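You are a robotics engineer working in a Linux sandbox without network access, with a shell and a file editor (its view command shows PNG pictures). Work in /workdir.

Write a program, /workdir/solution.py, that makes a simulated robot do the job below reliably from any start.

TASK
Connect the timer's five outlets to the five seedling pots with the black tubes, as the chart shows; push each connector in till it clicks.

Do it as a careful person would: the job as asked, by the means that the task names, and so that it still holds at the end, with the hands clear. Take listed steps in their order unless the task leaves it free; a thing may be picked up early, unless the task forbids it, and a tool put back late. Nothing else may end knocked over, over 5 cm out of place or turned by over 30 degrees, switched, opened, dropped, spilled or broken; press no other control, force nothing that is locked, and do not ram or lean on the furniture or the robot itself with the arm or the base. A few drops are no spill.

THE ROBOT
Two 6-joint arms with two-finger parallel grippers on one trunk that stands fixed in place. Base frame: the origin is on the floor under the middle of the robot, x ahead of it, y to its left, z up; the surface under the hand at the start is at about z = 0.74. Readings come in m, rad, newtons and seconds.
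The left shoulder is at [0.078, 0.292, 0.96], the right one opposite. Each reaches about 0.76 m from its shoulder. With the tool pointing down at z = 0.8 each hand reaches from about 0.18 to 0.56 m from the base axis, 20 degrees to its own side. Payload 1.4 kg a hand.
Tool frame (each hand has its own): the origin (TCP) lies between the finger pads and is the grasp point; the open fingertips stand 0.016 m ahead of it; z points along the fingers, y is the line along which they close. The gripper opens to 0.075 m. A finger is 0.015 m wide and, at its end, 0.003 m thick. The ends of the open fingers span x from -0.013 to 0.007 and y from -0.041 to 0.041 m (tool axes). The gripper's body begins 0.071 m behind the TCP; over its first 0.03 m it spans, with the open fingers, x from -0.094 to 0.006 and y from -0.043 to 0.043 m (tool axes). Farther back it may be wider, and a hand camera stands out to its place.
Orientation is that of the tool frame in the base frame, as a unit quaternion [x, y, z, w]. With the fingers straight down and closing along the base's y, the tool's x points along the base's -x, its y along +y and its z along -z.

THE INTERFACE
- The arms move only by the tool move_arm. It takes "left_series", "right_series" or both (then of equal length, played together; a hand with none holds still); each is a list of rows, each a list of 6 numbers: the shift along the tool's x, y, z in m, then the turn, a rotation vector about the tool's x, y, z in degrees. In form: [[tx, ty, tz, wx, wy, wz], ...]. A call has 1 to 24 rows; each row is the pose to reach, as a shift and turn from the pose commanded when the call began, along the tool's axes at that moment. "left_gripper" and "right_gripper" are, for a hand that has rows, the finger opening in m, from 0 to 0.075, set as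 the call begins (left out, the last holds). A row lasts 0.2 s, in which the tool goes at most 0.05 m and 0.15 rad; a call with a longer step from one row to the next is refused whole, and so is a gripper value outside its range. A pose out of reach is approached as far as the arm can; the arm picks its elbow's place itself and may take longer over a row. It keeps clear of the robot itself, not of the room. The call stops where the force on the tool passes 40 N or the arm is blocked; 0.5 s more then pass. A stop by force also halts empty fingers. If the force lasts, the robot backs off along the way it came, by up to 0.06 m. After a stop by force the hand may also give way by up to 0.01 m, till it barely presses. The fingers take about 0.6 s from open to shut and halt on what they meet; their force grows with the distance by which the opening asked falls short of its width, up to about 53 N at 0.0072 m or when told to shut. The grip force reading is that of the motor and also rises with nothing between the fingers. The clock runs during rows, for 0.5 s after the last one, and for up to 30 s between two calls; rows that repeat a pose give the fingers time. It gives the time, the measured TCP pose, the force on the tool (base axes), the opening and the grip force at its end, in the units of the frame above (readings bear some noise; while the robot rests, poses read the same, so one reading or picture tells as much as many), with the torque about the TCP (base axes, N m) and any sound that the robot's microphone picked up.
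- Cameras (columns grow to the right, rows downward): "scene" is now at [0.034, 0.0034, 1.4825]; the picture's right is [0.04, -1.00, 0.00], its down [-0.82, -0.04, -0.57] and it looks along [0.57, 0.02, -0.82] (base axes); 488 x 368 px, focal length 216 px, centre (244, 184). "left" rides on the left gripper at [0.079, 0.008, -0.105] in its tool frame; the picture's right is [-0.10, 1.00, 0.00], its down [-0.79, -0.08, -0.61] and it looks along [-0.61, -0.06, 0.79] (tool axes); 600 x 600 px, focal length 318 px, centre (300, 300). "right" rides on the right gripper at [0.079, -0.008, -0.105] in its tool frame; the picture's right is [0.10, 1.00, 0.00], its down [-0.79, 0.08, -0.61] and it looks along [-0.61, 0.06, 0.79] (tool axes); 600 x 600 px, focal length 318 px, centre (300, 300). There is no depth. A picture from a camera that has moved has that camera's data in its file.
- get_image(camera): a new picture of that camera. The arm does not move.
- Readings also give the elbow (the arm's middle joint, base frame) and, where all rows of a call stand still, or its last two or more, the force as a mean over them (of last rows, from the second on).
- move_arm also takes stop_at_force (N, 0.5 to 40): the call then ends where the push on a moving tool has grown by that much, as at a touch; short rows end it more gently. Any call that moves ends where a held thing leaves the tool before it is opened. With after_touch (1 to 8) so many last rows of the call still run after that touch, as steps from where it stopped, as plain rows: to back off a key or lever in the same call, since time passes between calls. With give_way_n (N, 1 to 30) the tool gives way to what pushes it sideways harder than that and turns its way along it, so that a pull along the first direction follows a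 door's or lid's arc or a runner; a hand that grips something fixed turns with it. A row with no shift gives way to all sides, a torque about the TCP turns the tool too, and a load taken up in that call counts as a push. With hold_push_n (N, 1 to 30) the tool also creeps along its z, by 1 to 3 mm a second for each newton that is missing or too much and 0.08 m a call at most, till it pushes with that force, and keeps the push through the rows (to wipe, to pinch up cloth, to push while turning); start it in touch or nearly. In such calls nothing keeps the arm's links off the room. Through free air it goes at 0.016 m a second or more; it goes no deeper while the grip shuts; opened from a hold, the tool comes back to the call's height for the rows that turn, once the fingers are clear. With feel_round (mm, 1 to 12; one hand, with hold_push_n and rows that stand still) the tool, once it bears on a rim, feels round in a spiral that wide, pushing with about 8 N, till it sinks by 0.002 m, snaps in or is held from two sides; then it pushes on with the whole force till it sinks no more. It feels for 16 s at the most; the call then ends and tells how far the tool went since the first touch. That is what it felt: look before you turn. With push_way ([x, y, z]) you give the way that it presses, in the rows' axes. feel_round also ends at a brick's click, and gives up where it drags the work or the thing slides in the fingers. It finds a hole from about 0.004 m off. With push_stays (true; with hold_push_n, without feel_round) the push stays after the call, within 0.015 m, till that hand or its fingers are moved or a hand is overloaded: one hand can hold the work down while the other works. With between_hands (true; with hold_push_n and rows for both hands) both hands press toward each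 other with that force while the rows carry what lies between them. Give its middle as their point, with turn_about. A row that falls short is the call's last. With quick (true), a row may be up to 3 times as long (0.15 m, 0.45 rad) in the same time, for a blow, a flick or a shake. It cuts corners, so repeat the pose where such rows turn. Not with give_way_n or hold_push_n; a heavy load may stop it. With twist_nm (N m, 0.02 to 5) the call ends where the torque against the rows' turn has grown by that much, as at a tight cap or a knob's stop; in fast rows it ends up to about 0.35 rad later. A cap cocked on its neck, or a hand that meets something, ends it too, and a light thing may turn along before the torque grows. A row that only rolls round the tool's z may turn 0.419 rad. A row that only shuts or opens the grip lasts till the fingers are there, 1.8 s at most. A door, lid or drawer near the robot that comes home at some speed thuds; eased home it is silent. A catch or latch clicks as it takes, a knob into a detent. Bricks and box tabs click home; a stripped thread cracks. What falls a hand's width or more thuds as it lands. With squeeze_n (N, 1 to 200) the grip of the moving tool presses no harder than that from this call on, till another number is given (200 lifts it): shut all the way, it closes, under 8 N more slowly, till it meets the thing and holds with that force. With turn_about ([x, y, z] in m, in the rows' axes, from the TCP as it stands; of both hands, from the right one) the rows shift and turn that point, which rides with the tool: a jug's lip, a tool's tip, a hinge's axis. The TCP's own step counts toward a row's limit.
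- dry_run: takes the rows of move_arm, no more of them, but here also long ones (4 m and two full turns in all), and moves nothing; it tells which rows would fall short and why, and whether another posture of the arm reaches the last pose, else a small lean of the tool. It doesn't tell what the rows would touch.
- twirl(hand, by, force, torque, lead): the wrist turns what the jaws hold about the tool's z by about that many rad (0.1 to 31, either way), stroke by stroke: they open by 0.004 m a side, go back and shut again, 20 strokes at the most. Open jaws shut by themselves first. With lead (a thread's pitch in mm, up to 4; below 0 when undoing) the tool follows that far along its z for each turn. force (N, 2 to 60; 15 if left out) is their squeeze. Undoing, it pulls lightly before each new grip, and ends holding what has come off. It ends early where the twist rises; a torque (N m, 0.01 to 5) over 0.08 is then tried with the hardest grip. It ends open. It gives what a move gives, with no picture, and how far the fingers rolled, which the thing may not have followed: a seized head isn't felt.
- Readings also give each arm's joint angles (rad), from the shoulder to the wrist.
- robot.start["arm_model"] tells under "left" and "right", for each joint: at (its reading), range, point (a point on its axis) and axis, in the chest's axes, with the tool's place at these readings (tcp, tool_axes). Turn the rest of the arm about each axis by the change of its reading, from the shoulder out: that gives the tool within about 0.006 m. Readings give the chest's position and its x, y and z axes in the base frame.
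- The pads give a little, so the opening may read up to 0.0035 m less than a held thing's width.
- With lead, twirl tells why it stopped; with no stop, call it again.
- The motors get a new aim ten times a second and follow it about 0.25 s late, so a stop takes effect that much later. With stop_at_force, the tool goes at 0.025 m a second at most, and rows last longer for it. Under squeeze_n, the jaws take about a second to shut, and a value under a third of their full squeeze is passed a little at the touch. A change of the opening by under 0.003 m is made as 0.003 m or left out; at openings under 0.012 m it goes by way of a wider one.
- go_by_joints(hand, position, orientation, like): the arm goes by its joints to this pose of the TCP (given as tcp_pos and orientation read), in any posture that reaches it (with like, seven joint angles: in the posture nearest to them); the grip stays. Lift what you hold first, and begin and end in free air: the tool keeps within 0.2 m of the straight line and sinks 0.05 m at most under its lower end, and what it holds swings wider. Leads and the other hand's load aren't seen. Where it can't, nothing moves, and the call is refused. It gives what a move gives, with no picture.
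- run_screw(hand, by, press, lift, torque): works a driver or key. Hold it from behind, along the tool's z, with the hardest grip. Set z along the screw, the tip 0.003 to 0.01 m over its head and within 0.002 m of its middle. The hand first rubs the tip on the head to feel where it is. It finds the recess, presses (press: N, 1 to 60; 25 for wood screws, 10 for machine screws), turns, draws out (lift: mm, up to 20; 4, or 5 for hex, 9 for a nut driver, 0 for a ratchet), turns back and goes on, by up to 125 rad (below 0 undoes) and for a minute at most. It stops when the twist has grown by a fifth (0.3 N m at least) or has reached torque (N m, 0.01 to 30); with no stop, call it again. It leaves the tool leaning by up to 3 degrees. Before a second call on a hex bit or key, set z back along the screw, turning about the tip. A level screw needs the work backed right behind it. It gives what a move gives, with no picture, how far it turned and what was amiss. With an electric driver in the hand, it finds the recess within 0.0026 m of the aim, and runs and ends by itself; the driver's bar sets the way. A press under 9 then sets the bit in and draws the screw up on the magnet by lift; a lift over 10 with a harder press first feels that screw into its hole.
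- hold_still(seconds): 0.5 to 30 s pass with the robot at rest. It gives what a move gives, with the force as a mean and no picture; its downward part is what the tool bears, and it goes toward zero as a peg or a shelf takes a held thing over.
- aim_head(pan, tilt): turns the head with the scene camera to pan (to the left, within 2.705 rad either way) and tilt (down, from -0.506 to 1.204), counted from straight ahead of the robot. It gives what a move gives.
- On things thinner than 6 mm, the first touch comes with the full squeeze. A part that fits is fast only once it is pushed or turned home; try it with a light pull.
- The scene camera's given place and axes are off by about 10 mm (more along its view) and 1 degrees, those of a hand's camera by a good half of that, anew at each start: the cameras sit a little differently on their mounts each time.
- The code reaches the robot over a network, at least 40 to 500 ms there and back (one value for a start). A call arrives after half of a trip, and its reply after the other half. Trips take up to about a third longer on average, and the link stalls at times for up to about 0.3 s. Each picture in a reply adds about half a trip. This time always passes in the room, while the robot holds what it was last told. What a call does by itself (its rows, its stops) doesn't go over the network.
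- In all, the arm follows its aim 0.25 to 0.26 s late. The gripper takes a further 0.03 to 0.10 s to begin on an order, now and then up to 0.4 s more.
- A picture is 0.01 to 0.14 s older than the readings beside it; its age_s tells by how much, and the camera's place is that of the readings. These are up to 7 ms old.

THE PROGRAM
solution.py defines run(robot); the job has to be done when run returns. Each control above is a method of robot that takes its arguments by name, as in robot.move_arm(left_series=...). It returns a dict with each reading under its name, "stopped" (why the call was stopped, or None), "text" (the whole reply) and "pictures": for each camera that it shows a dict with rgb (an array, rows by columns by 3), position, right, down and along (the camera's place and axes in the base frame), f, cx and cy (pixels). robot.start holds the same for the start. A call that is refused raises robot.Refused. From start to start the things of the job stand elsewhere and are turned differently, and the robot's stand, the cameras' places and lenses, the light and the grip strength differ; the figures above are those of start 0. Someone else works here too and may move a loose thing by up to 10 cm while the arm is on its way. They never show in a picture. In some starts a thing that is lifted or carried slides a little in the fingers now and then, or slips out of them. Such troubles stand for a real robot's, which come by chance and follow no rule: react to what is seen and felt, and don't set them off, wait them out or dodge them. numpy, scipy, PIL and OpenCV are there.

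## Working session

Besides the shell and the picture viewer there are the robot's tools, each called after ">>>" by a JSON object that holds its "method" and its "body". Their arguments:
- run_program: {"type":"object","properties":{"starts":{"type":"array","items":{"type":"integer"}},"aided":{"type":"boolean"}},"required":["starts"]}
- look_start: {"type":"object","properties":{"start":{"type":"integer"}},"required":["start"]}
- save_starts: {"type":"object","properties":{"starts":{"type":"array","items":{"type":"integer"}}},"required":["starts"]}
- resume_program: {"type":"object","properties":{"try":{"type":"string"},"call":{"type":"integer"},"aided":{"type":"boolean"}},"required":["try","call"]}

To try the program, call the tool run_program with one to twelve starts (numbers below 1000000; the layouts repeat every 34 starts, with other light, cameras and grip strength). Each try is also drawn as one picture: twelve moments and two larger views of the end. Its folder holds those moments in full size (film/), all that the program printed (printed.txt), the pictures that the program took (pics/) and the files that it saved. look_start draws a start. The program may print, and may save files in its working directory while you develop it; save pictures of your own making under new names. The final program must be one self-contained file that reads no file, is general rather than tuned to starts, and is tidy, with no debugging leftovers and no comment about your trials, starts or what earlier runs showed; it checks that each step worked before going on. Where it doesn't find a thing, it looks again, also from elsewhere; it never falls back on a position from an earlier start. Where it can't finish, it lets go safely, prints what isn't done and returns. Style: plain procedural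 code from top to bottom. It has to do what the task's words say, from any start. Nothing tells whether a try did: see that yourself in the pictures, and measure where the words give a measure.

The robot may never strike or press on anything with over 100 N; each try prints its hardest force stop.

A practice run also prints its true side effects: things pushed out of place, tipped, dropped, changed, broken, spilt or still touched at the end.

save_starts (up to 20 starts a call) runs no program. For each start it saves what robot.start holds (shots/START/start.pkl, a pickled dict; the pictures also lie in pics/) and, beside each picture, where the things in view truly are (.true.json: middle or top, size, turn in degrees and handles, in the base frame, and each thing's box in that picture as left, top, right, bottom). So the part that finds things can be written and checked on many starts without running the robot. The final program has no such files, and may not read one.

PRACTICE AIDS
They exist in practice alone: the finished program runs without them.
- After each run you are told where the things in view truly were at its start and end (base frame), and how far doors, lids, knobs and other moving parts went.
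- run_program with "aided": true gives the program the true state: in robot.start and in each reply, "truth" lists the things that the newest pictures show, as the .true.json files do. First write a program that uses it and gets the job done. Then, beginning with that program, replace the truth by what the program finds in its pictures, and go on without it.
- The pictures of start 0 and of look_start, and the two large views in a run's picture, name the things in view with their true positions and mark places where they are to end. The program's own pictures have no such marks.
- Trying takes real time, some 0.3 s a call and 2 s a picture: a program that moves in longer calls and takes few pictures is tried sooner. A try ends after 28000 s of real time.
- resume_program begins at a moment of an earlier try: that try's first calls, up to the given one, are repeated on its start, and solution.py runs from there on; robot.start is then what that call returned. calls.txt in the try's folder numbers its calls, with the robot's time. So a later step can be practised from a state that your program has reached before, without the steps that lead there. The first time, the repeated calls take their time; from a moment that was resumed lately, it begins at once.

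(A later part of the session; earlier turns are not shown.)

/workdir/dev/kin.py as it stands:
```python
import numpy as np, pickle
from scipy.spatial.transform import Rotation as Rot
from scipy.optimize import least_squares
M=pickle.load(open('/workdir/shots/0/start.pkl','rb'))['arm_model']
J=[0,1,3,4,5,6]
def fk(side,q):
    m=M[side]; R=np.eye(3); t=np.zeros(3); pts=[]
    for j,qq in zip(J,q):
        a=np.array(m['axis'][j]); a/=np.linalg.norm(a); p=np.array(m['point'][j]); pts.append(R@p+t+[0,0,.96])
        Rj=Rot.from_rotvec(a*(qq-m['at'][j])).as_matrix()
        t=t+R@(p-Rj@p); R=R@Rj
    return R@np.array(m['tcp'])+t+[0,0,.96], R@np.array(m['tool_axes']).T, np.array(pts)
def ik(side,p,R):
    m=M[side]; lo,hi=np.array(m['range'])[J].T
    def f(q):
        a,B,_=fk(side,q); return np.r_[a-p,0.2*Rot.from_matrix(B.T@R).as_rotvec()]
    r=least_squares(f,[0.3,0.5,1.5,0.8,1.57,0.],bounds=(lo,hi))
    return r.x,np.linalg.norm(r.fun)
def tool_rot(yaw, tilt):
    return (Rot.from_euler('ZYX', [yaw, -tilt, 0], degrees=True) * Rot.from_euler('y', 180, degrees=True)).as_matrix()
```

```bash
cd /workdir; cat > dev/base2.py <<'EOF'
import numpy as np, cv2, pickle, time
from scipy.spatial.transform import Rotation as Rot
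np.set_printoptions(precision=4, suppress=True, linewidth=200)
J = [0, 1, 3, 4, 5, 6]
LOG = open('log.txt', 'w')
def log(*a): print(*a, file=LOG, flush=True)
def tool_rot(yaw, tilt, lean=0.0):
    return (Rot.from_euler('ZXY', [yaw, lean, -tilt], degrees=True) * Rot.from_euler('y', 180, degrees=True)).as_matrix()
def rv(v): return cv2.Rodrigues(np.asarray(v, float))[0]
def lg(R): return Rot.from_matrix(R).as_rotvec()
class Arm:
    def __init__(s, robot, side, dq):
        s.robot, s.side, s.dq = robot, side, np.radians(dq)
        s.m = robot.start['arm_model'][side]; s.r = robot.start; s.sync()
    def sync(s):
        s.p = np.array(s.r[s.side + '_tcp_pos']); s.R = Rot.from_quat(s.r[s.side + '_orientation']).as_matrix()
    def q(s): return np.array(s.r[s.side + '_joint angles'])[J]
    def fk(s, q):
        m = s.m; R = np.eye(3); t = np.array([0, 0, .96]); A = []; P = []
        for j, qq in zip(J, q):
            a = np.array(m['axis'][j]); a /= np.linalg.norm(a); p = np.array(m['point'][j]); A.append(R @ a); P.append(R @ p + t)
            Rj = rv(a * (qq - m['at'][j])); t = t + R @ (p - Rj @ p); R = R @ Rj
        e = R @ np.array(m['tcp']) + t; A = np.array(A)
        return e, R @ Rot.from_matrix(np.array(m['tool_axes']).T).as_matrix(), np.vstack([np.cross(A, e - np.array(P)).T, A.T])
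    def ik(s, p, R):
        q = s.q()
        for _ in range(60):
            e, B, Jm = s.fk(q); d = np.r_[p - e, lg(R @ B.T)]
            st = np.linalg.solve(Jm.T @ Jm + 1e-6 * np.eye(6), Jm.T @ d); q = q + st * min(1, .3 / (np.abs(st).max() + 1e-12))
        return q
    def true(s): return s.fk(s.q() + s.dq)[:2]
    def rows(s, p, R, step=0.04, ang=0.13, n=1):
        d = s.R.T @ (np.array(p) - s.p); w = lg(s.R.T @ R)
        n = max(n, int(np.ceil(max(np.linalg.norm(d) / step, np.linalg.norm(w) / ang))))
        return [[float(x) for x in np.r_[d * k / n, np.degrees(w) * k / n]] for k in range(1, n + 1)]
    def aim(s, p, R): return s.fk(s.ik(np.array(p), R) - s.dq)[:2]
    def fix(s, p, R):
        e, B = s.true(); return s.p + (np.array(p) - e), R @ B.T @ s.R
def go(*items, step=0.04, **kw):
    n = max(len(A.rows(p, R, step)) for A, p, R, g in items); a = {}
    for A, p, R, g in items:
        a[A.side + '_series'] = A.rows(p, R, step, n=n)
        if g is not None: a[A.side + '_gripper'] = g
    r = items[0][0].robot.move_arm(**a, **kw)
    for A, p, R, g in items:
        A.r = r; A.p, A.R = np.array(p), R
        if r['stopped'] or 'hold_push_n' in kw: A.sync()
        log(A.side, r['time_s'], 'true', A.true()[0], 'F', r[A.side + '_wrist_force'], 'open', r[A.side + '_opening'], r[A.side + '_finger_force'], r['stopped'], {k: v for k, v in r.items() if not k.startswith(('left', 'right', 'chest', 'head', 'text', 'truth', 'pict', 'time', 'stopped'))})
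    return r
def to(*items, fixes=0, **kw):
    r = go(*[(A,) + A.aim(p, R) + (g,) for A, p, R, g in items], **kw)
    for _ in range(fixes): r = go(*[(A,) + A.fix(p, R) + (None,) for A, p, R, g in items])
    return r
EOF
cat dev/base2.py > solution.py; cat >> solution.py <<'EOF'

def run(robot):
    L, R = Arm(robot, 'left', [-0.68, 2.29, -2.41, 3.9, -0.69, -2.41]), Arm(robot, 'right', [-0.96, 0.95, -0.56, 1.6, -1.16, 0.36])
    out = []
    def snap(name, cam):
        g = robot.get_image(camera=cam)
        out.append((name, cam, g['pictures'][cam], {k: v for k, v in (L if cam == 'left' else R).r.items() if k != 'pictures'}, g.get('truth')))
        return g
    for o in (0.075, 0.05, 0.03, 0.012, 0.0):
        to((L, [0.45, 0.3, 1.15], tool_rot(0, 55), o), (R, [0.45, -0.3, 1.15], tool_rot(0, 55), o))
        robot.hold_still(seconds=0.5); snap('sil', 'left'); snap('sil', 'right')
    to((L, [0.45, 0.15, 0.84], tool_rot(0, 35), 0.03))
    rng = np.random.default_rng(0); q0 = L.ik(L.p, L.R); H = []; q = q0.copy()
    for k in range(50):
        q = q0 + np.clip(q - q0 + rng.normal(0, 0.008 if k < 35 else 0.02, 6), -0.025, 0.025)
        go((L,) + L.fk(q)[:2] + (None,)); H.append((q, L.q(), L.ik(np.array(L.r['left_tcp_pos']), Rot.from_quat(L.r['left_orientation']).as_matrix())))
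    pickle.dump(H, open('hyst.pkl', 'wb'))
    pl, pr = np.array([0.445, 0.336, 0.746]), np.array([0.408, -0.191, 0.746])
    pl = np.array([0.294, 0.263, 0.746]); pr = np.array([0.295, -0.245, 0.746])
    Rl, Rr = tool_rot(90, 33), tool_rot(-90, 33)
    to((L, [0.35, 0.26, 0.88], tool_rot(30, 33), 0.03), (R, [0.35, -0.26, 0.88], tool_rot(-30, 33), 0.03))
    for h in (0.06, 0.035, 0.018, 0.012):
        to((L, pl - Rl[:, 2] * h, Rl, None), (R, pr - Rr[:, 2] * h, Rr, None), fixes=2); snap('app', 'left'); snap('app', 'right')
    go((L, L.p, L.R, 0.0), (R, R.p, R.R, 0.0)); snap('shut', 'left'); log([t for t in snap('shut', 'right')['truth'] if 'conn' in t['name']][:2])
    to((L, pl + [0, -0.02, 0.06], Rl, None), (R, pr + [0, 0.02, 0.06], Rr, None)); snap('up', 'left'); snap('up', 'right'); snap('up', 'scene')
    to((L, [0.30, 0.22, 0.85], tool_rot(45, 33), None), (R, [0.30, -0.12, 0.85], tool_rot(-45, 33), None)); snap('half', 'scene')
    to((L, [0.44, 0.162, 0.80], tool_rot(0, 33), None), (R, [0.42, -0.076, 0.83], tool_rot(0, 33), None), fixes=1); snap('front', 'left'); snap('front', 'right')
    log([t for t in snap('front', 'scene')['truth'] if 'conn' in t['name']][:2])
    pickle.dump(out, open('out.pkl', 'wb'))
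EOF
```

```text
(no output)
```

>>> {"method": "run_program", "body": {"starts": [0], "aided": true}}

```text
start 0: the program ran to its end; ended at 105 s after 106 calls; force stops 0; side effects: drip tube1 b is still touched; picture: runs/006_start0/film.png
truly, at the start (base frame, m): drip tube middle [0.294, 0.009, 0.743]; tube connector middle [0.294, 0.263, 0.746], turned 0.0 degrees; tube connector middle [0.295, -0.245, 0.746], turned -180.0 degrees; drip tube middle [0.336, 0.051, 0.743]; tube connector middle [0.34, 0.305, 0.746], turned -1.0 degrees; tube connector middle [0.332, -0.203, 0.746], turned 179.0 degrees; drip tube middle [0.381, 0.158, 0.744]; tube connector middle [0.384, 0.411, 0.746], turned 2.0 degrees; tube connector middle [0.379, -0.095, 0.746], turned -177.0 degrees; drip tube middle [0.391, 0.062, 0.743]; tube connector middle [0.355, 0.313, 0.746], turned 10.0 degrees; tube connector middle [0.408, -0.191, 0.746], turned -177.0 degrees; drip tube middle [0.462, 0.083, 0.743]; tube connector middle [0.445, 0.336, 0.746], turned 4.0 degrees; tube connector middle [0.48, -0.171, 0.746], turned -176.0 degrees
truly, at the end (base frame, m): drip tube middle [0.242, 0.025, 0.746]; tube connector middle [0.282, 0.211, 0.747], turned -39.0 degrees; tube connector middle [0.39, -0.062, 0.82], turned -91.0 degrees; drip tube middle [0.336, 0.051, 0.743]; tube connector middle [0.34, 0.305, 0.746], turned -1.0 degrees; tube connector middle [0.332, -0.203, 0.746], turned 179.0 degrees; drip tube middle [0.381, 0.158, 0.744]; tube connector middle [0.379, -0.095, 0.746], turned -177.0 degrees; drip tube middle [0.391, 0.062, 0.743]; tube connector middle [0.355, 0.313, 0.746], turned 10.0 degrees; tube connector middle [0.408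, -0.191, 0.746], turned -177.0 degrees; drip tube middle [0.462, 0.083, 0.743]; tube connector middle [0.48, -0.171, 0.746], turned -176.0 degrees; chart middle [0.728, 0.158, 0.873], turned -96.0 degrees
truly, parts that move: brown sampler box lid flap turns from 90 (shut) to 0 (open) degrees: 0 at the start, 0 to 0 on the way, 0 at the end; brown sampler box right lid wing turns from 90 (shut) to 0 (open) degrees: 0 at the start, 0 to 0 on the way, 0 at the end
```

```bash
cd /workdir; d=$(ls -d runs/*start0 | tail -1); tail -22 $d/log.txt; tail -1 $d/calls.txt
```

```text
left 85.8 true [0.3007 0.2655 0.7649] F [1.4, 0.1, 1.0] open 0.03 0.0 None {}
right 85.8 true [ 0.2894 -0.2572  0.7655] F [-0.5, -0.4, 1.6] open 0.03 0.1 None {}
left 86.8 true [0.2992 0.2643 0.7646] F [-0.9, 1.1, 1.2] open 0.03 0.3 None {}
right 86.8 true [ 0.2894 -0.2572  0.7655] F [-0.7, -1.7, 1.0] open 0.03 0.0 None {}
left 89.2 true [0.3432 0.2786 0.7844] F [0.9, -1.9, -0.8] open 0.03 0.1 None {}
right 89.2 true [ 0.3356 -0.2919  0.7972] F [1.8, 0.5, -1.2] open 0.03 0.1 None {}
left 90.8 true [0.3013 0.2726 0.7608] F [0.5, 0.8, -0.1] open 0.03 0.0 None {}
right 90.8 true [ 0.2811 -0.2616  0.757 ] F [-1.4, -1.8, 1.1] open 0.03 0.0 None {}
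left 91.8 true [0.2945 0.2682 0.7578] F [-0.6, 2.1, 1.3] open 0.03 0.0 None {}
right 91.8 true [ 0.2812 -0.2608  0.7565] F [-1.7, -2.4, 1.2] open 0.03 0.0 None {}
left 93.8 true [0.2915 0.2686 0.7575] F [-1.6, 1.3, 0.6] open 0.0 41.0 None {}
right 93.8 true [ 0.2824 -0.2604  0.757 ] F [-0.2, 0.8, 0.2] open 0.0034 52.8 None {}
[{'name': 'tube connector', 'centre': [0.278, 0.262, 0.746], 'size': [0.014, 0.012, 0.042], 'yaw': 10.0, 'tilt': 90, 'foot_top_z': [0.74, 0.752]}, {'name': 'tube connector', 'centre': [0.291, -0.245, 0.746], 'size': [0.014, 0.012, 0.042], 'yaw': 178.0, 'tilt': 90, 'foot_top_z': [0.74, 0.752]}]
left 96.2 true [0.3363 0.2778 0.8381] F [-0.9, -0.5, -0.5] open 0.0 40.4 None {}
right 96.2 true [ 0.3227 -0.304   0.8457] F [0.6, 0.5, -2.0] open 0.0034 53.4 None {}
left 99.7 true [0.3352 0.2536 0.8844] F [1.9, 0.1, -2.2] open 0.0 41.2 None {}
right 99.7 true [ 0.2904 -0.2053  0.8936] F [1.7, 1.7, -0.8] open 0.0034 52.4 None {}
left 102.3 true [0.4483 0.1517 0.8504] F [-4.2, 2.0, -0.3] open 0.0 40.7 None {}
right 102.3 true [ 0.3745 -0.1202  0.8738] F [-1.4, 0.2, -0.1] open 0.0034 53.0 None {}
left 103.9 true [0.4491 0.1583 0.8038] F [-0.7, 1.0, 0.7] open 0.0 40.8 None {}
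right 103.9 true [ 0.402  -0.0614  0.8301] F [-1.7, -2.4, -0.6] open 0.0034 52.8 None {}
[{'name': 'tube connector', 'centre': [0.282, 0.211, 0.747], 'size': [0.014, 0.012, 0.042], 'yaw': -39.0, 'tilt': 90, 'foot_top_z': [0.738, 0.756]}, {'name': 'tube connector', 'centre': [0.39, -0.062, 0.82], 'size': [0.014, 0.012, 0.042], 'yaw': -91.0, 'tilt': 91, 'foot_top_z': [0.813, 0.827]}]
106 105.0 s get_image
```

```bash
cd /workdir; d=runs/006_start0; head -13 $d/log.txt | cut -c1-150; sed -n '60,72p' $d/log.txt | cut -c1-150; python3 -c "
import pickle,numpy as np
from PIL import Image
np.set_printoptions(precision=1,suppress=True,linewidth=200)
H=np.array(pickle.load(open('$d/hyst.pkl','rb')))
for k in range(1,22): print((H[k,0]-H[k-1,0])*1000,(H[k,2]-H[k-1,2])*1000,(H[k,0]-H[k,2])*1000)
o=pickle.load(open('$d/out.pkl','rb'))
print([(i,x[0],x[1]) for i,x in enumerate(o)])
W=Image.new('RGB',(1800,1200))
for i,k in enumerate([0,3,7,9,19,25]): W.paste(Image.fromarray(o[k][2]['rgb'][::-1,::-1]),((i%3)*600,(i//3)*600))
W.save('tmp/a.png')
"
```

```text
left 2.3 true [0.4494 0.2973 1.1463] F [-0.6, -1.7, 0.3] open 0.075 0.1 None {}
right 2.3 true [ 0.4481 -0.3009  1.1387] F [1.1, -0.2, 1.0] open 0.075 0.0 None {}
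left 5.6 true [0.4494 0.2975 1.1463] F [1.0, -0.1, 1.9] open 0.0501 0.1 None {}
right 5.6 true [ 0.4493 -0.3009  1.1406] F [1.3, -0.8, 0.2] open 0.0501 0.1 None {}
left 8.9 true [0.4494 0.2983 1.1463] F [1.2, -0.4, 0.1] open 0.03 0.1 None {}
right 8.9 true [ 0.4496 -0.3017  1.1409] F [1.1, -0.3, 0.1] open 0.03 0.0 None {}
left 12.2 true [0.4493 0.2984 1.1467] F [1.7, -0.4, 0.6] open 0.012 0.1 None {}
right 12.2 true [ 0.4496 -0.3009  1.1409] F [1.3, -0.4, 0.0] open 0.012 0.1 None {}
left 15.5 true [0.4491 0.2984 1.1459] F [1.8, 0.0, 0.7] open 0.0 40.7 None {}
right 15.5 true [ 0.4493 -0.3021  1.1417] F [0.7, 0.2, -0.3] open 0.0 41.2 None {}
left 20.2 true [0.4487 0.1507 0.844 ] F [-2.3, 1.4, 0.2] open 0.03 0.0 None {}
left 21.2 true [0.4481 0.1495 0.8432] F [-0.4, 0.1, 0.8] open 0.03 0.1 None {}
left 22.2 true [0.4494 0.1448 0.8427] F [-0.9, 1.5, 0.2] open 0.03 0.0 None {}
left 69.5 true [0.4533 0.1392 0.8415] F [-2.3, 0.4, -0.3] open 0.03 0.0 None {}
left 70.5 true [0.4558 0.1464 0.841 ] F [-2.4, 0.9, 0.7] open 0.03 0.1 None {}
left 72.9 true [0.3537 0.2558 0.8791] F [2.7, -1.2, -0.4] open 0.03 0.1 None {}
right 72.9 true [ 0.351  -0.2608  0.8874] F [-1.3, -1.0, 2.1] open 0.03 0.0 None {}
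left 75.3 true [0.3008 0.236  0.8037] F [-1.3, 2.1, 0.6] open 0.03 0.1 None {}
right 75.3 true [ 0.3    -0.2216  0.8056] F [-1.8, -0.7, 0.0] open 0.03 0.0 None {}
left 76.3 true [0.3008 0.236  0.8037] F [-0.8, 0.9, 0.6] open 0.03 0.0 None {}
right 76.3 true [ 0.2997 -0.2213  0.8054] F [-0.7, -1.2, 1.5] open 0.03 0.1 None {}
left 77.3 true [0.3003 0.2355 0.8033] F [-0.3, 2.1, 0.9] open 0.03 0.1 None {}
right 77.3 true [ 0.2997 -0.2213  0.8054] F [-1.1, -0.8, 0.4] open 0.03 0.0 None {}
left 79.3 true [0.3188 0.2543 0.7917] F [0.7, -2.0, -1.2] open 0.03 0.1 None {}
right 79.3 true [ 0.3168 -0.2449  0.7983] F [1.5, 1.7, 0.4] open 0.03 0.0 None {}
left 80.7 true [0.3033 0.2512 0.7832] F [0.9, -0.3, 1.2] open 0.03 0.1 None {}
[ 10.4   7.6  -5.6 -10.1  -5.    0.3] [ 10.    4.9  -0.4 -16.    0.1  -0.1] [ 0.9 12.   1.6 -9.6 -3.7  5. ]
[-18.6  -1.8 -10.   -5.9  -4.4  -2.5] [-9.2 -1.2 -4.5 -0.2 -3.1 -0.4] [ -8.5  11.5  -3.9 -15.2  -4.9   3. ]
[ 3.3  8.3 -1.  10.9 -5.3  2.8] [-2.  13.9 -2.2  0.7 -4.1  0.9] [-3.1  5.9 -2.7 -5.  -6.2  4.9]
[ 7.2  0.8 -5.9 -7.4 -3.7  1.8] [ 5.8 -1.2 -0.7 -1.9  3.3  4.2] [ -1.7   7.9  -7.9 -10.4 -13.2   2.4]
[-8.1 -1.7 -1.3  4.3  1.7  2.8] [-7.3  0.1  0.3 -0.3 -5.6 -1.2] [-2.5  6.1 -9.5 -5.8 -5.9  6.4]
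[-5.2 -1.   6.3 11.9 -4.1 12.1] [-1.5  0.7 -5.   4.4  0.6 15.2] [ -6.2   4.4   1.8   1.7 -10.6   3.3]
[10.8  6.3  2.1 -2.5 11.7  4.8] [ 2.7 -0.2  3.  -5.  -0.1  0.3] [ 1.9 10.9  0.9  4.2  1.1  7.8]
[14.4  7.6  2.9 -9.7 -0.   0. ] [ 7.7  4.4 -1.1  2.   1.7  3.5] [ 8.7 14.1  4.9 -7.5 -0.6  4.3]
[-10.3   0.    3.4   5.6  -9.5  -5.3] [-5.   1.4  7.9 -2.1 -5.4 -0.2] [ 3.3 12.8  0.5  0.2 -4.6 -0.8]
[-3.5 -9.4 13.9 -4.   2.6 -2.1] [-0.3 -1.4  7.6 -3.9  0.2 -2.2] [ 0.2  4.8  6.8  0.1 -2.2 -0.6]
[ 12.7   9.4   5.1 -17.6   0.4   5.5] [9.1 2.2 4.2 1.7 3.4 4.8] [  3.7  11.9   7.8 -19.2  -5.2   0.1]
[ 8.  -4.9 10.1 -1.5 -5.2  1.9] [ 9.6  0.2  4.5 -1.3 -2.7  0.3] [  2.2   6.8  13.3 -19.4  -7.8   1.7]
[ 0.4  4.9  0.   0.   0.  -8.7] [-1.2 -0.4  5.3 -4.1 -3.2 -0. ] [  3.8  12.1   8.  -15.3  -4.6  -7. ]
[-10.2   0.    0.   10.4   0.    8.7] [-5.6  0.7 -1.5  3.3 -1.2 -0.7] [-0.9 11.4  9.5 -8.3 -3.4  2.4]
[-2.3  0.  -3.5 -5.9  2.   0. ] [-2.6 -1.4  3.9 -5.2  0.1 -0.8] [-0.6 12.8  2.1 -8.9 -1.5  3.2]
[  1.3  -4.7 -10.7  -4.5   4.    0. ] [ 3.1  0.  -1.3 -5.7  5.5  2.6] [-2.4  8.1 -7.3 -7.7 -3.   0.7]
[-1.3 -8.6  7.   0.  -5.7  0. ] [-2.7 -1.3  1.3 -3.  -2.6 -2.3] [-1.   0.8 -1.6 -4.7 -6.1  2.9]
[-18.    3.1  -4.7   0.9  -0.3   0. ] [-14.7   0.9  -0.4  -0.2  -0.8   0.4] [-4.3  3.  -5.8 -3.6 -5.6  2.5]
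[ 5.6 -6.1 11.4  5.8  6.7  0. ] [ 0.3 -0.4  0.1  0.1 -0.4 -1.7] [ 0.9 -2.6  5.4  2.1  1.6  4.2]
[ 6.3  6.8  0.5 -6.7 -1.1 -6.2] [ 4.   0.8  0.5 -1.7 -0.6 -0. ] [ 3.2  3.4  5.4 -2.9  1.1 -1.9]
[-11.4   2.1  -4.5   0.   -5.7   2.1] [-5.1  0.5 -0.5 -0.2  0.8  1. ] [-3.1  5.   1.3 -2.7 -5.4 -0.8]
[(0, 'sil', 'left'), (1, 'sil', 'right'), (2, 'sil', 'left'), (3, 'sil', 'right'), (4, 'sil', 'left'), (5, 'sil', 'right'), (6, 'sil', 'left'), (7, 'sil', 'right'), (8, 'sil', 'left'), (9, 'sil', 'right'), (10, 'app', 'left'), (11, 'app', 'right'), (12, 'app', 'left'), (13, 'app', 'right'), (14, 'app', 'left'), (15, 'app', 'right'), (16, 'app', 'left'), (17, 'app', 'right'), (18, 'shut', 'left'), (19, 'shut', 'right'), (20, 'up', 'left'), (21, 'up', 'right'), (22, 'up', 'scene'), (23, 'half', 'scene'), (24, 'front', 'left'), (25, 'front', 'right'), (26, 'front', 'scene')]
```

View /workdir/tmp/a.png

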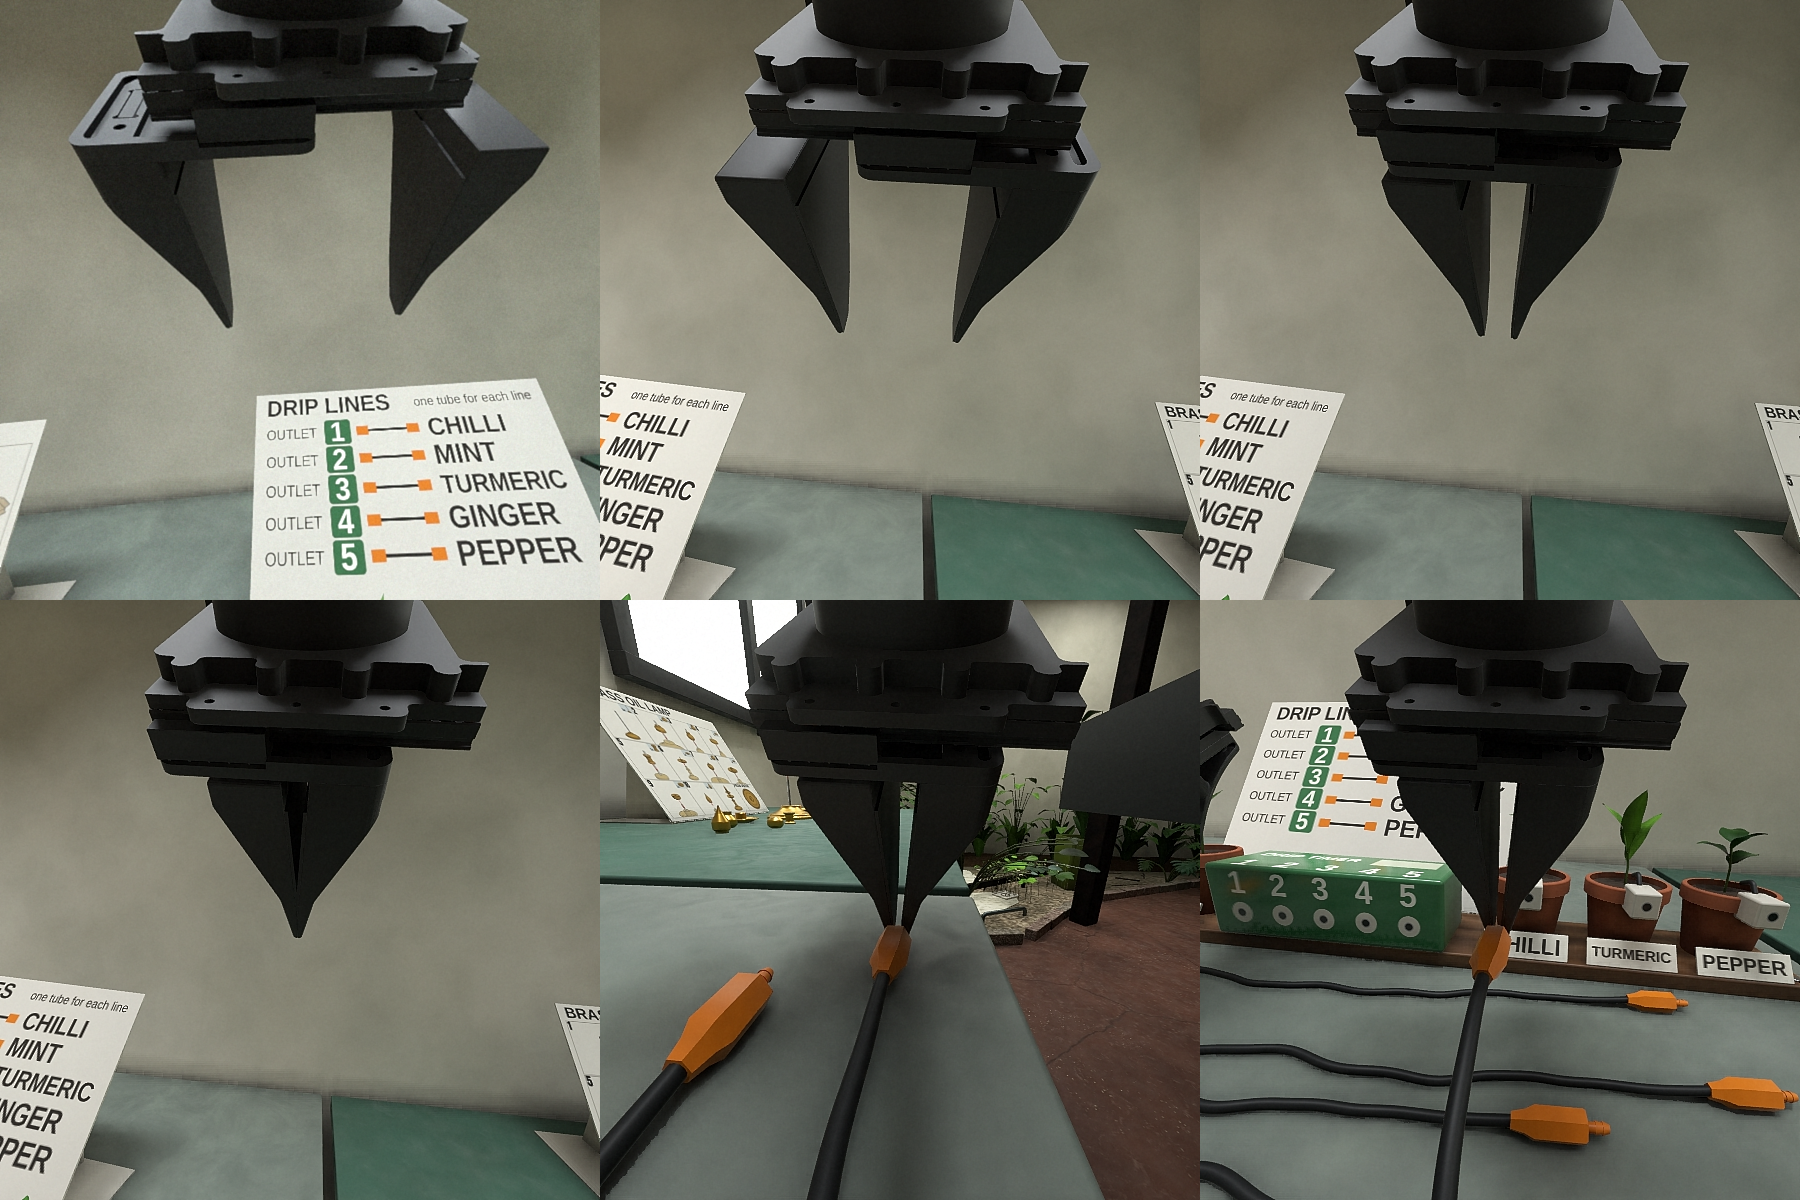

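```bash
cd /workdir/dev; python3 -c "
from kin import *
np.set_printoptions(precision=2,suppress=True,linewidth=200)
o=pickle.load(open('../runs/006_start0/out.pkl','rb'))
for k in (10,16): print(o[k][3]['text'].split('left_joint')[1][:60], o[k][3]['text'].split('right_joint')[1][:260])
for tilt in (33,20,0):
  print('tilt',tilt,'(rows x, cols y): smallest yaw shortfall')
  for x in (0.21,0.25,0.3,0.35,0.4,0.45,0.5,0.53):
    s=''
    for y in (0.15,0.2,0.25,0.3,0.35,0.4,0.48):
        for yaw in range(120,0,-10):
            q,e=ik('left',np.array([x,y,0.758]),tool_rot(yaw,tilt))
            if e<1e-3: break
        s+=f'{yaw:5d}'
    print(x,s)
print(ik('left',np.array([0.294,0.25,0.76]),tool_rot(90,33)))
"

```

```text
 angles: [0.476, 0.253, 0.0, 2.32, 0.73, 2.114, 2.051]
left_  angles: [0.531, 0.297, 0.0, 2.25, 0.812, 2.115, 2.042]
right_elbow: [0.144, -0.251, 1.2117]
right hand out of reach, approached as far as the arm can: row 1 (row 1: joint 6 at its end (1 is at the shoulder); short by 0.014 m and 0.105 rad)
left joints allow a
 angles: [0.377, 0.358, 0.0, 2.443, 0.483, 2.14, 2.044]
left  angles: [0.429, 0.382, 0.0, 2.426, 0.552, 2.135, 2.047]
right_elbow: [0.168, -0.2509, 1.2049]
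right hand out of reach, approached as far as the arm can: row 1 (row 1: joint 6 at its end (1 is at the shoulder); short by 0.027 m and 0.017 rad)
left joints allow
tilt 33 (rows x, cols y): smallest yaw shortfall
0.21    50   60   70   90  110  120  120
0.25    60   70   80   90  110  120  120
0.3    70   80   90  100  110  120  120
0.35    70   80   90  100  110  120  120
0.4    80   90   90  100  110  120  120
0.45    80   90   90  100  110  120  120
0.5    80   90  100  100  110  120  120
0.53    90   90  100  100  110  120  120
tilt 20 (rows x, cols y): smallest yaw shortfall
0.21    60   70   90  110  120  120  120
0.25    70   80   90  110  120  120  120
0.3    80   90  100  110  120  120  120
0.35    80   90  100  110  120  120  120
0.4    90   90  100  110  120  120  120
0.45    90  100  100  110  120  120  120
0.5    90  100  100  110  120  120  120
0.53    90  100  100  110  120  120  120
tilt 0 (rows x, cols y): smallest yaw shortfall
0.21    80   90  110  120  120  120  120
0.25    80  100  110  120  120  120  120
0.3    90  100  110  120  120  120  120
0.35    90  100  110  120  120  120  120
0.4   100  100  110  120  120  120  120
0.45   100  100  110  120  120  120  120
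0.5   100  110  110  120  120  120  120
0.53   100  110  110  120  120  120  120
(array([0.42, 0.42, 2.34, 0.63, 2.09, 2.06]), np.float64(9.873817249304505e-06))
```

```bash
cd /workdir; python3 -c "
import pickle,numpy as np
from scipy.optimize import least_squares
np.set_printoptions(precision=1,suppress=True,linewidth=200)
H=np.array(pickle.load(open('runs/006_start0/hyst.pkl','rb')))*1000
for j in range(6):
    c,m=H[:,0,j],H[:,1,j]
    def sim(x):
        w,o,g=x; p=np.clip(m[:-1],c[1:]-o-w,c[1:]-o+w); return p+g*(c[1:]-o-p)-m[1:]
    s=least_squares(sim,[5,0,0.1]); print(j,s.x.round(2),'rms',s.fun.std().round(2),'naive',(c-m).std().round(2),np.percentile(c-m,[2,25,75,98]))
for j in (1,3):
  print(np.c_[np.diff(H[:,0,j]),np.diff(H[:,1,j]),(H[:,0,j]-H[:,1,j])[1:]][20:].T)
"; cat > dev/fingers.py <<'EOF'
import pickle,numpy as np,cv2
from scipy.spatial.transform import Rotation as Rot
np.set_printoptions(precision=4,suppress=True,linewidth=200)
def tips(rgb):
    g=cv2.GaussianBlur(cv2.resize(rgb.astype(np.float32).mean(2),None,fx=4,fy=4,interpolation=cv2.INTER_CUBIC),(0,0),2)
    m=(g<85).astype(np.uint8); n,lab=cv2.connectedComponents(m); m=lab==lab[540*4,300*4]
    return m
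o=pickle.load(open('/workdir/runs/006_start0/out.pkl','rb'))
for side in ('left','right'):
    for name,cam,p,r,t in o[:10]:
        if cam!=side: continue
        m=tips(p['rgb']); top=np.where(m.any(0),m.argmax(0),9999)
        a=top.argmin(); t2=top.copy(); t2[max(0,a-60):a+60]=9999; b=t2.argmin(); out=[]
        for c in sorted((a,b)):
            ys,xs=np.nonzero(m[top[c]:top[c]+10,c-30:c+30]); out+=[(xs.mean()+c-30+.5)/4,top[c]/4]
        R=Rot.from_quat(r[side+'_orientation']).as_matrix(); C=R.T@(p['position']-r[side+'_tcp_pos']); A=R.T@np.c_[p['right'],p['down'],p['along']]
        d=[A@np.r_[(np.array(u)-300)/317.9,1] for u in (out[:2],out[2:])]
        d=[x/np.hypot(x[0],x[2]) for x in d]
        print(side,r[side+'_opening'],np.array(out).round(1),d[0],d[1],abs(d[1][1]-d[0][1]).round(4),C)
EOF
python3 dev/fingers.py
```

```text
0 [10.6 -0.7  0.5] rms 2.21 naive 4.53 [-9.2 -3.   3.2  7.6]
1 [11.9  1.4  0. ] rms 1.59 naive 6.81 [-11.3   4.   11.5  14.5]
2 [16.2 -1.2  0.3] rms 2.28 naive 7.39 [-15.4  -7.4   4.9  11.6]
3 [15.5 -3.6  0.2] rms 2.62 naive 7.89 [-19.1 -10.   -0.1  11.4]
4 [12.5 -3.2  0.2] rms 1.51 naive 5.57 [-13.1  -6.    0.4   7. ]
5 [ 8.  -1.2  0.2] rms 1.8 naive 5.26 [-9.4 -5.1  2.9  7.9]
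[[  2.1   7.4   0.   -2.9   0.7  -0.8  -1.9   4.9  -1.2  -8.3   9.6  -0.4   0.4  -3.8   3.8 -11.2  11.2 -20.1 -23.6  -6.3  50.  -18.4  18.4   0.    0.  -14.9 -10.6  14.6  10.8]
 [  0.    2.    0.    0.    0.    0.    0.    0.    0.    0.    0.    2.    0.   -2.    0.    0.    2.   -4.  -19.   -5.   19.   -2.    6.    0.    1.    0.   -1.    1.    0. ]
 [  6.   11.5  11.5   8.6   9.2   8.4   6.5  11.5  10.2   1.9  11.5   9.    9.5   7.6  11.5   0.2   9.5  -6.6 -11.3 -12.5  18.5   2.   14.5  14.5  13.5  -1.4 -11.    2.6  13.5]]
[[  0.    8.3   3.4  -0.9  -4.1  -6.8   0.    0.4   8.2  -1.6  -3.8  13.1  -4.9 -10.3  11.6  37.3   0.  -29.5 -19.3  -1.3   0.   17.1  -9.1  -3.7  -4.3  28.4   2.3 -28.7   6. ]
 [ -1.    7.   -2.    2.   -2.    0.    0.    0.    0.    0.   -2.    4.    0.    0.    5.   24.    2.   -2.  -19.    0.   -7.    5.   -5.   -2.    0.    7.   14.  -14.   -1. ]
 [ -2.1  -0.8   4.6   1.8  -0.3  -7.1  -7.1  -6.7   1.5  -0.1  -1.9   7.3   2.4  -8.   -1.4  11.9   9.9 -17.6 -17.8 -19.1 -12.1  -0.   -4.1  -5.8 -10.1  11.4  -0.3 -15.   -8. ]]
left 0.075 [201.3 285.2 371.5 272. ] [-0.5529 -0.3697  0.8332] [-0.5544  0.1704  0.8323] 0.5401 [ 0.0793  0.0078 -0.105 ]
left 0.0501 [227.9 282.8 343.7 274. ] [-0.5523 -0.2856  0.8336] [-0.5538  0.0819  0.8326] 0.3675 [ 0.0793  0.0079 -0.105 ]
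left 0.03 [249.2 281.  321.5 275.5] [-0.5523 -0.2165  0.8337] [-0.5531  0.0131  0.8331] 0.2296 [ 0.0793  0.0079 -0.105 ]
left 0.012 [268.7 280.  301.8 277.2] [-0.5537 -0.1539  0.8327] [-0.5535 -0.0489  0.8328] 0.105 [ 0.0793  0.0079 -0.105 ]
left 0.0 [274.3 307.  285.2 278.2] [-0.6236 -0.1431  0.7817] [-0.5526 -0.1011  0.8334] 0.0419 [ 0.0792  0.0081 -0.105 ]
right 0.075 [215.4 254.8 386.  269. ] [-0.5129 -0.2133  0.8585] [-0.5123  0.3229  0.8588] 0.5362 [ 0.0781 -0.0078 -0.1048]
right 0.0501 [243.5 257.  359.6 267. ] [-0.514  -0.1233  0.8578] [-0.5144  0.2417  0.8575] 0.365 [ 0.0784 -0.0081 -0.1049]
right 0.03 [265.7 259.  338.2 265. ] [-0.5133 -0.0575  0.8582] [-0.5129  0.1704  0.8585] 0.2279 [ 0.0785 -0.0078 -0.1049]
right 0.012 [285.4 260.5 318.7 263.5] [-0.5137  0.0048  0.858 ] [-0.514   0.1095  0.8578] 0.1047 [ 0.0783 -0.0079 -0.1047]
right 0.0 [302.1 261.8 312.3 289.8] [-0.5122  0.0556  0.8589] [-0.583   0.0952  0.8124] 0.0396 [ 0.0783 -0.0074 -0.1049]
```

```bash
cd /workdir; cat >> dev/base2.py <<'EOF'
PLAY = np.array([0.007, 0.011, 0.012, 0.013, 0.009, 0.007])
def extra(r): return [l for l in r['text'].split('\n') if not l.startswith(('left_', 'right_', 'chest', 'head', 'time_s', 'left joints', 'right joints', 'truth'))]
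def settle(A, p, R, n=4, tol=0.0012):
    qs = A.ik(np.array(p), R) - A.dq
    for k in range(n):
        e, B = A.true(); 
        if np.linalg.norm(e - p) < tol and np.linalg.norm(lg(R @ B.T)) < 0.02: break
        q = A.q(); qc = A.ik(A.p, A.R); d = qs - q; lag = qc - q
        same = np.sign(d) * lag > 0.6 * PLAY
        qc = np.where(np.abs(d) < 0.0015, qc, np.where(same, qc + d, qs + np.sign(d) * PLAY * 0.8))
        go((A,) + A.fk(qc)[:2] + (None,))
    log('settled', k, (A.true()[0] - p) * 1000)
def conn(g, near):
    c = [t for t in g['truth'] if t['name'] == 'tube connector']
    return min(c, key=lambda t: np.linalg.norm(np.array(t['centre']) - near))
EOF
cat dev/base2.py > solution.py; cat >> solution.py <<'EOF'

def run(robot):
    L, R = Arm(robot, 'left', [-0.68, 2.29, -2.41, 3.9, -0.69, -2.41]), Arm(robot, 'right', [-0.96, 0.95, -0.56, 1.6, -1.16, 0.36])
    out = []
    def snap(name, cam):
        g = robot.get_image(camera=cam)
        out.append((name, cam, g['pictures'][cam], {k: v for k, v in (L if cam == 'left' else R).r.items() if k != 'pictures'}, g.get('truth')))
        pickle.dump(out, open('out.pkl', 'wb'))
        return g
    to((L, [0.25, 0.5, 1.0], tool_rot(0, 0), 0.075), (R, [0.35, -0.26, 0.88], tool_rot(-30, 33), 0.032))
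    pr = np.array([0.295, -0.247, 0.746]); Rr = tool_rot(-65, 33)
    pad = np.array([-0.001, 0, 0.0125])
    for h in (0.04, 0.015, 0.0):
        p = pr + [0, 0, h] - Rr @ pad
        to((R, p, Rr, None)); settle(R, p, Rr); snap('app', 'right')
    go((R, R.p, R.R, 0.0)); g = snap('shut', 'right'); log(conn(g, pr))
    p = pr + [0, 0, 0.05] - Rr @ pad; to((R, p, Rr, None)); g = snap('up', 'right'); log(conn(g, p))
    R0 = tool_rot(0, 33); S = np.array([0.504, -0.0764, 0.8071])
    to((R, [0.35, -0.15, 0.82], tool_rot(-30, 33), None))
    p = S - [0.06, 0, 0] - R0 @ pad; to((R, p, R0, None)); settle(R, p, R0); g = snap('front', 'right'); c = conn(g, p); log(c); snap('front', 'scene')
    off = np.array(c['centre']) - R.true()[0]; log('off', R0.T @ off)
    p = S - [0.023 + 0.006, 0, 0] - off; to((R, p, R0, None)); settle(R, p, R0); g = snap('near', 'right'); log(conn(g, p))
    way = R0.T @ [1, 0, 0]
    r = go((R, R.p, R.R, None), hold_push_n=20, feel_round=4, push_way=[float(x) for x in way]); log(extra(r))
    g = snap('pushed', 'right'); log(conn(g, p))
    go((R, R.p, R.R, 0.025)); g = snap('open', 'right'); log(conn(g, p))
    e, B = R.true(); to((R, e + [-0.02, 0, 0.05], B, None)); g = snap('away', 'right'); log(conn(g, p))
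    to((R, [0.25, -0.5, 1.0], tool_rot(0, 0), None)); snap('end', 'scene')
EOF
```

```text
(no output)
```

>>> {"method": "run_program", "body": {"starts": [0], "aided": true}}

```text
start 0: the program ran to its end; ended at 57 s after 39 calls; force stops 0; side effects: none; picture: runs/007_start0/film.png
truly, at the start (base frame, m): drip tube middle [0.294, 0.009, 0.743]; tube connector middle [0.294, 0.263, 0.746], turned 0.0 degrees; tube connector middle [0.295, -0.245, 0.746], turned -180.0 degrees; drip tube middle [0.336, 0.051, 0.743]; tube connector middle [0.34, 0.305, 0.746], turned -1.0 degrees; tube connector middle [0.332, -0.203, 0.746], turned 179.0 degrees; drip tube middle [0.381, 0.158, 0.744]; tube connector middle [0.384, 0.411, 0.746], turned 2.0 degrees; tube connector middle [0.379, -0.095, 0.746], turned -177.0 degrees; drip tube middle [0.391, 0.062, 0.743]; tube connector middle [0.355, 0.313, 0.746], turned 10.0 degrees; tube connector middle [0.408, -0.191, 0.746], turned -177.0 degrees; drip tube middle [0.462, 0.083, 0.743]; tube connector middle [0.445, 0.336, 0.746], turned 4.0 degrees; tube connector middle [0.48, -0.171, 0.746], turned -176.0 degrees
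truly, at the end (base frame, m): drip tube middle [0.317, 0.05, 0.756]; tube connector middle [0.302, 0.273, 0.746], turned -22.0 degrees; tube connector middle [0.485, -0.075, 0.806], turned -93.0 degrees; drip tube middle [0.336, 0.051, 0.743]; tube connector middle [0.34, 0.305, 0.746], turned -1.0 degrees; tube connector middle [0.332, -0.203, 0.746], turned 179.0 degrees; drip tube middle [0.381, 0.158, 0.744]; tube connector middle [0.384, 0.411, 0.746], turned 2.0 degrees; tube connector middle [0.379, -0.095, 0.746], turned -177.0 degrees; drip tube middle [0.391, 0.062, 0.743]; tube connector middle [0.355, 0.313, 0.746], turned 10.0 degrees; tube connector middle [0.408, -0.191, 0.746], turned -177.0 degrees; drip tube middle [0.462, 0.083, 0.743]; tube connector middle [0.445, 0.336, 0.746], turned 4.0 degrees; tube connector middle [0.48, -0.171, 0.746], turned -176.0 degrees; brown sampler box lid flap middle [0.445, 0.613, 0.741], turned to 0.0 degrees (shut 90.0, open 0.0)
truly, parts that move: brown sampler box lid flap turns from 90 (shut) to 0 (open) degrees: 0 at the start, 0 to 0 on the way, 0 at the end; brown sampler box right lid wing turns from 90 (shut) to 0 (open) degrees: 0 at the start, 0 to 0 on the way, 0 at the end
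```

```bash
cd /workdir; d=$(ls -d runs/*start0 | tail -1); cat $d/log.txt | cut -c1-420; tail -1 $d/calls.txt; python3 -c "
import pickle,numpy as np
from PIL import Image
o=pickle.load(open('$d/out.pkl','rb'))
print([(i,x[0],x[1]) for i,x in enumerate(o)])
W=Image.new('RGB',(1600,800))
for i,k in enumerate([2,3,4,5,7,8,10]): W.paste(Image.fromarray(o[k][2]['rgb'][::-1,::-1]).crop((200,220,400,420)).resize((400,400),Image.BICUBIC),((i%4)*400,(i//4)*400))
W.paste(Image.fromarray(o[11][2]['rgb']).crop((144,100,344,300)).resize((400,400),Image.BICUBIC),(1200,400))
W.save('tmp/a.png')
"
```

```text
left 2.3 true [0.2447 0.4947 1.0002] F [-2.9, -3.7, -2.0] open 0.075 0.1 None {}
right 2.3 true [ 0.3499 -0.2604  0.8789] F [0.5, -1.1, 0.3] open 0.0322 0.0 None {}
right 4.1 true [ 0.2973 -0.2367  0.7975] F [-1.2, -1.5, 1.3] open 0.0322 0.1 None {}
right 5.1 true [ 0.2895 -0.2404  0.7942] F [0.5, -0.2, 0.4] open 0.0322 0.0 None {}
right 6.1 true [ 0.2915 -0.2402  0.7968] F [-0.7, -1.1, -1.8] open 0.0322 0.1 None {}
settled 2 [-0.2498 -0.1283  0.8134]
right 7.5 true [ 0.2964 -0.2381  0.7728] F [-0.7, 0.1, 1.8] open 0.0322 0.1 None {}
right 8.5 true [ 0.2904 -0.2399  0.7706] F [0.5, 0.2, 0.7] open 0.0322 0.2 None {}
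right 9.5 true [ 0.2929 -0.2394  0.7713] F [-0.1, -0.1, -1.4] open 0.0322 0.0 None {}
right 10.5 true [ 0.2923 -0.2396  0.7715] F [-0.5, -0.3, -0.3] open 0.0322 0.0 None {}
settled 3 [0.5411 0.4315 0.5306]
right 11.9 true [ 0.295  -0.2384  0.7583] F [-0.6, 0.4, 1.1] open 0.0322 0.0 None {}
right 12.9 true [ 0.2921 -0.2398  0.7551] F [-1.0, 0.1, 1.3] open 0.0322 0.0 None {}
settled 1 [ 0.3173  0.3152 -0.865 ]
right 14.5 true [ 0.2871 -0.2427  0.7547] F [0.0, 0.9, 6.7] open 0.0123 53.1 None {}
{'name': 'tube connector', 'centre': [0.294, -0.246, 0.747], 'size': [0.014, 0.012, 0.042], 'yaw': -155.0, 'tilt': 90, 'foot_top_z': [0.739, 0.754]}
right 16.1 true [ 0.2866 -0.2412  0.799 ] F [0.2, -2.0, -1.7] open 0.012 53.2 None {}
{'name': 'tube connector', 'centre': [0.294, -0.245, 0.79], 'size': [0.014, 0.012, 0.042], 'yaw': -155.0, 'tilt': 90, 'foot_top_z': [0.782, 0.797]}
right 18.3 true [ 0.3487 -0.1556  0.8206] F [0.1, -0.5, 0.4] open 0.012 53.1 None {}
right 20.1 true [ 0.4366 -0.0789  0.816 ] F [-2.2, -0.4, 1.4] open 0.012 52.9 None {}
right 21.1 true [ 0.4375 -0.0747  0.8181] F [0.1, 0.6, 0.6] open 0.012 52.7 None {}
right 22.1 true [ 0.4373 -0.0771  0.8163] F [0.2, 1.2, 0.2] open 0.012 53.3 None {}
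right 23.1 true [ 0.4347 -0.0763  0.8164] F [2.0, 0.4, -0.9] open 0.012 52.9 None {}
right 24.1 true [ 0.4368 -0.0771  0.8165] F [-0.2, -0.3, 0.1] open 0.012 53.2 None {}
settled 3 [ 0.4111 -0.7109 -0.5178]
{'name': 'tube connector', 'centre': [0.443, -0.076, 0.809], 'size': [0.014, 0.012, 0.042], 'yaw': -90.0, 'tilt': 90, 'foot_top_z': [0.801, 0.816]}
off [-0.0011  0.0011  0.0097]
right 25.9 true [ 0.4677 -0.0744  0.8181] F [-2.8, -1.9, -0.2] open 0.012 52.5 None {}
right 26.9 true [ 0.4677 -0.0788  0.8137] F [-3.5, -1.1, -0.4] open 0.012 52.7 None {}
right 28.0 true [ 0.4705 -0.0781  0.8162] F [-2.8, -0.5, 0.2] open 0.012 52.9 None {}
right 28.9 true [ 0.4655 -0.0764  0.812 ] F [1.0, 0.2, 1.2] open 0.012 52.7 None {}
right 29.9 true [ 0.4662 -0.0801  0.8123] F [-2.5, -2.4, -1.1] open 0.012 53.3 None {}
settled 3 [-2.5907 -2.5917 -2.3357]
{'name': 'tube connector', 'centre': [0.473, -0.078, 0.806], 'size': [0.014, 0.012, 0.042], 'yaw': -90.0, 'tilt': 90, 'foot_top_z': [0.798, 0.813]}
right 49.1 true [ 0.4849 -0.0798  0.8198] F [-12.8, -2.0, 3.1] open 0.012 53.4 None {'the right tool went since the first touch': [0.0048, -0.0002, 0.0038]}
['the right tool went since the first touch: [0.0048, -0.0002, 0.0038]']
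{'name': 'tube connector', 'centre': [0.486, -0.076, 0.812], 'size': [0.014, 0.012, 0.042], 'yaw': -84.0, 'tilt': 78, 'foot_top_z': [0.8, 0.824]}
right 50.7 true [ 0.535  -0.0749  0.8355] F [-4.5, -2.6, -1.2] open 0.0249 0.1 None {}
{'name': 'tube connector', 'centre': [0.485, -0.075, 0.806], 'size': [0.014, 0.012, 0.042], 'yaw': -93.0, 'tilt': 97, 'foot_top_z': [0.795, 0.816]}
right 52.3 true [ 0.5548 -0.0762  0.894 ] F [3.0, 1.3, -0.3] open 0.0249 0.0 None {}
{'name': 'tube connector', 'centre': [0.379, -0.095, 0.746], 'size': [0.014, 0.012, 0.042], 'yaw': -177.0, 'tilt': 90, 'foot_top_z': [0.74, 0.752]}
right 56.2 true [ 0.2545 -0.4847  0.9354] F [-1.0, 2.0, -1.8] open 0.0249 0.0 None {}
39 56.4 s get_image
[(0, 'app', 'right'), (1, 'app', 'right'), (2, 'app', 'right'), (3, 'shut', 'right'), (4, 'up', 'right'), (5, 'front', 'right'), (6, 'front', 'scene'), (7, 'near', 'right'), (8, 'pushed', 'right'), (9, 'open', 'right'), (10, 'away', 'right'), (11, 'end', 'scene')]
```

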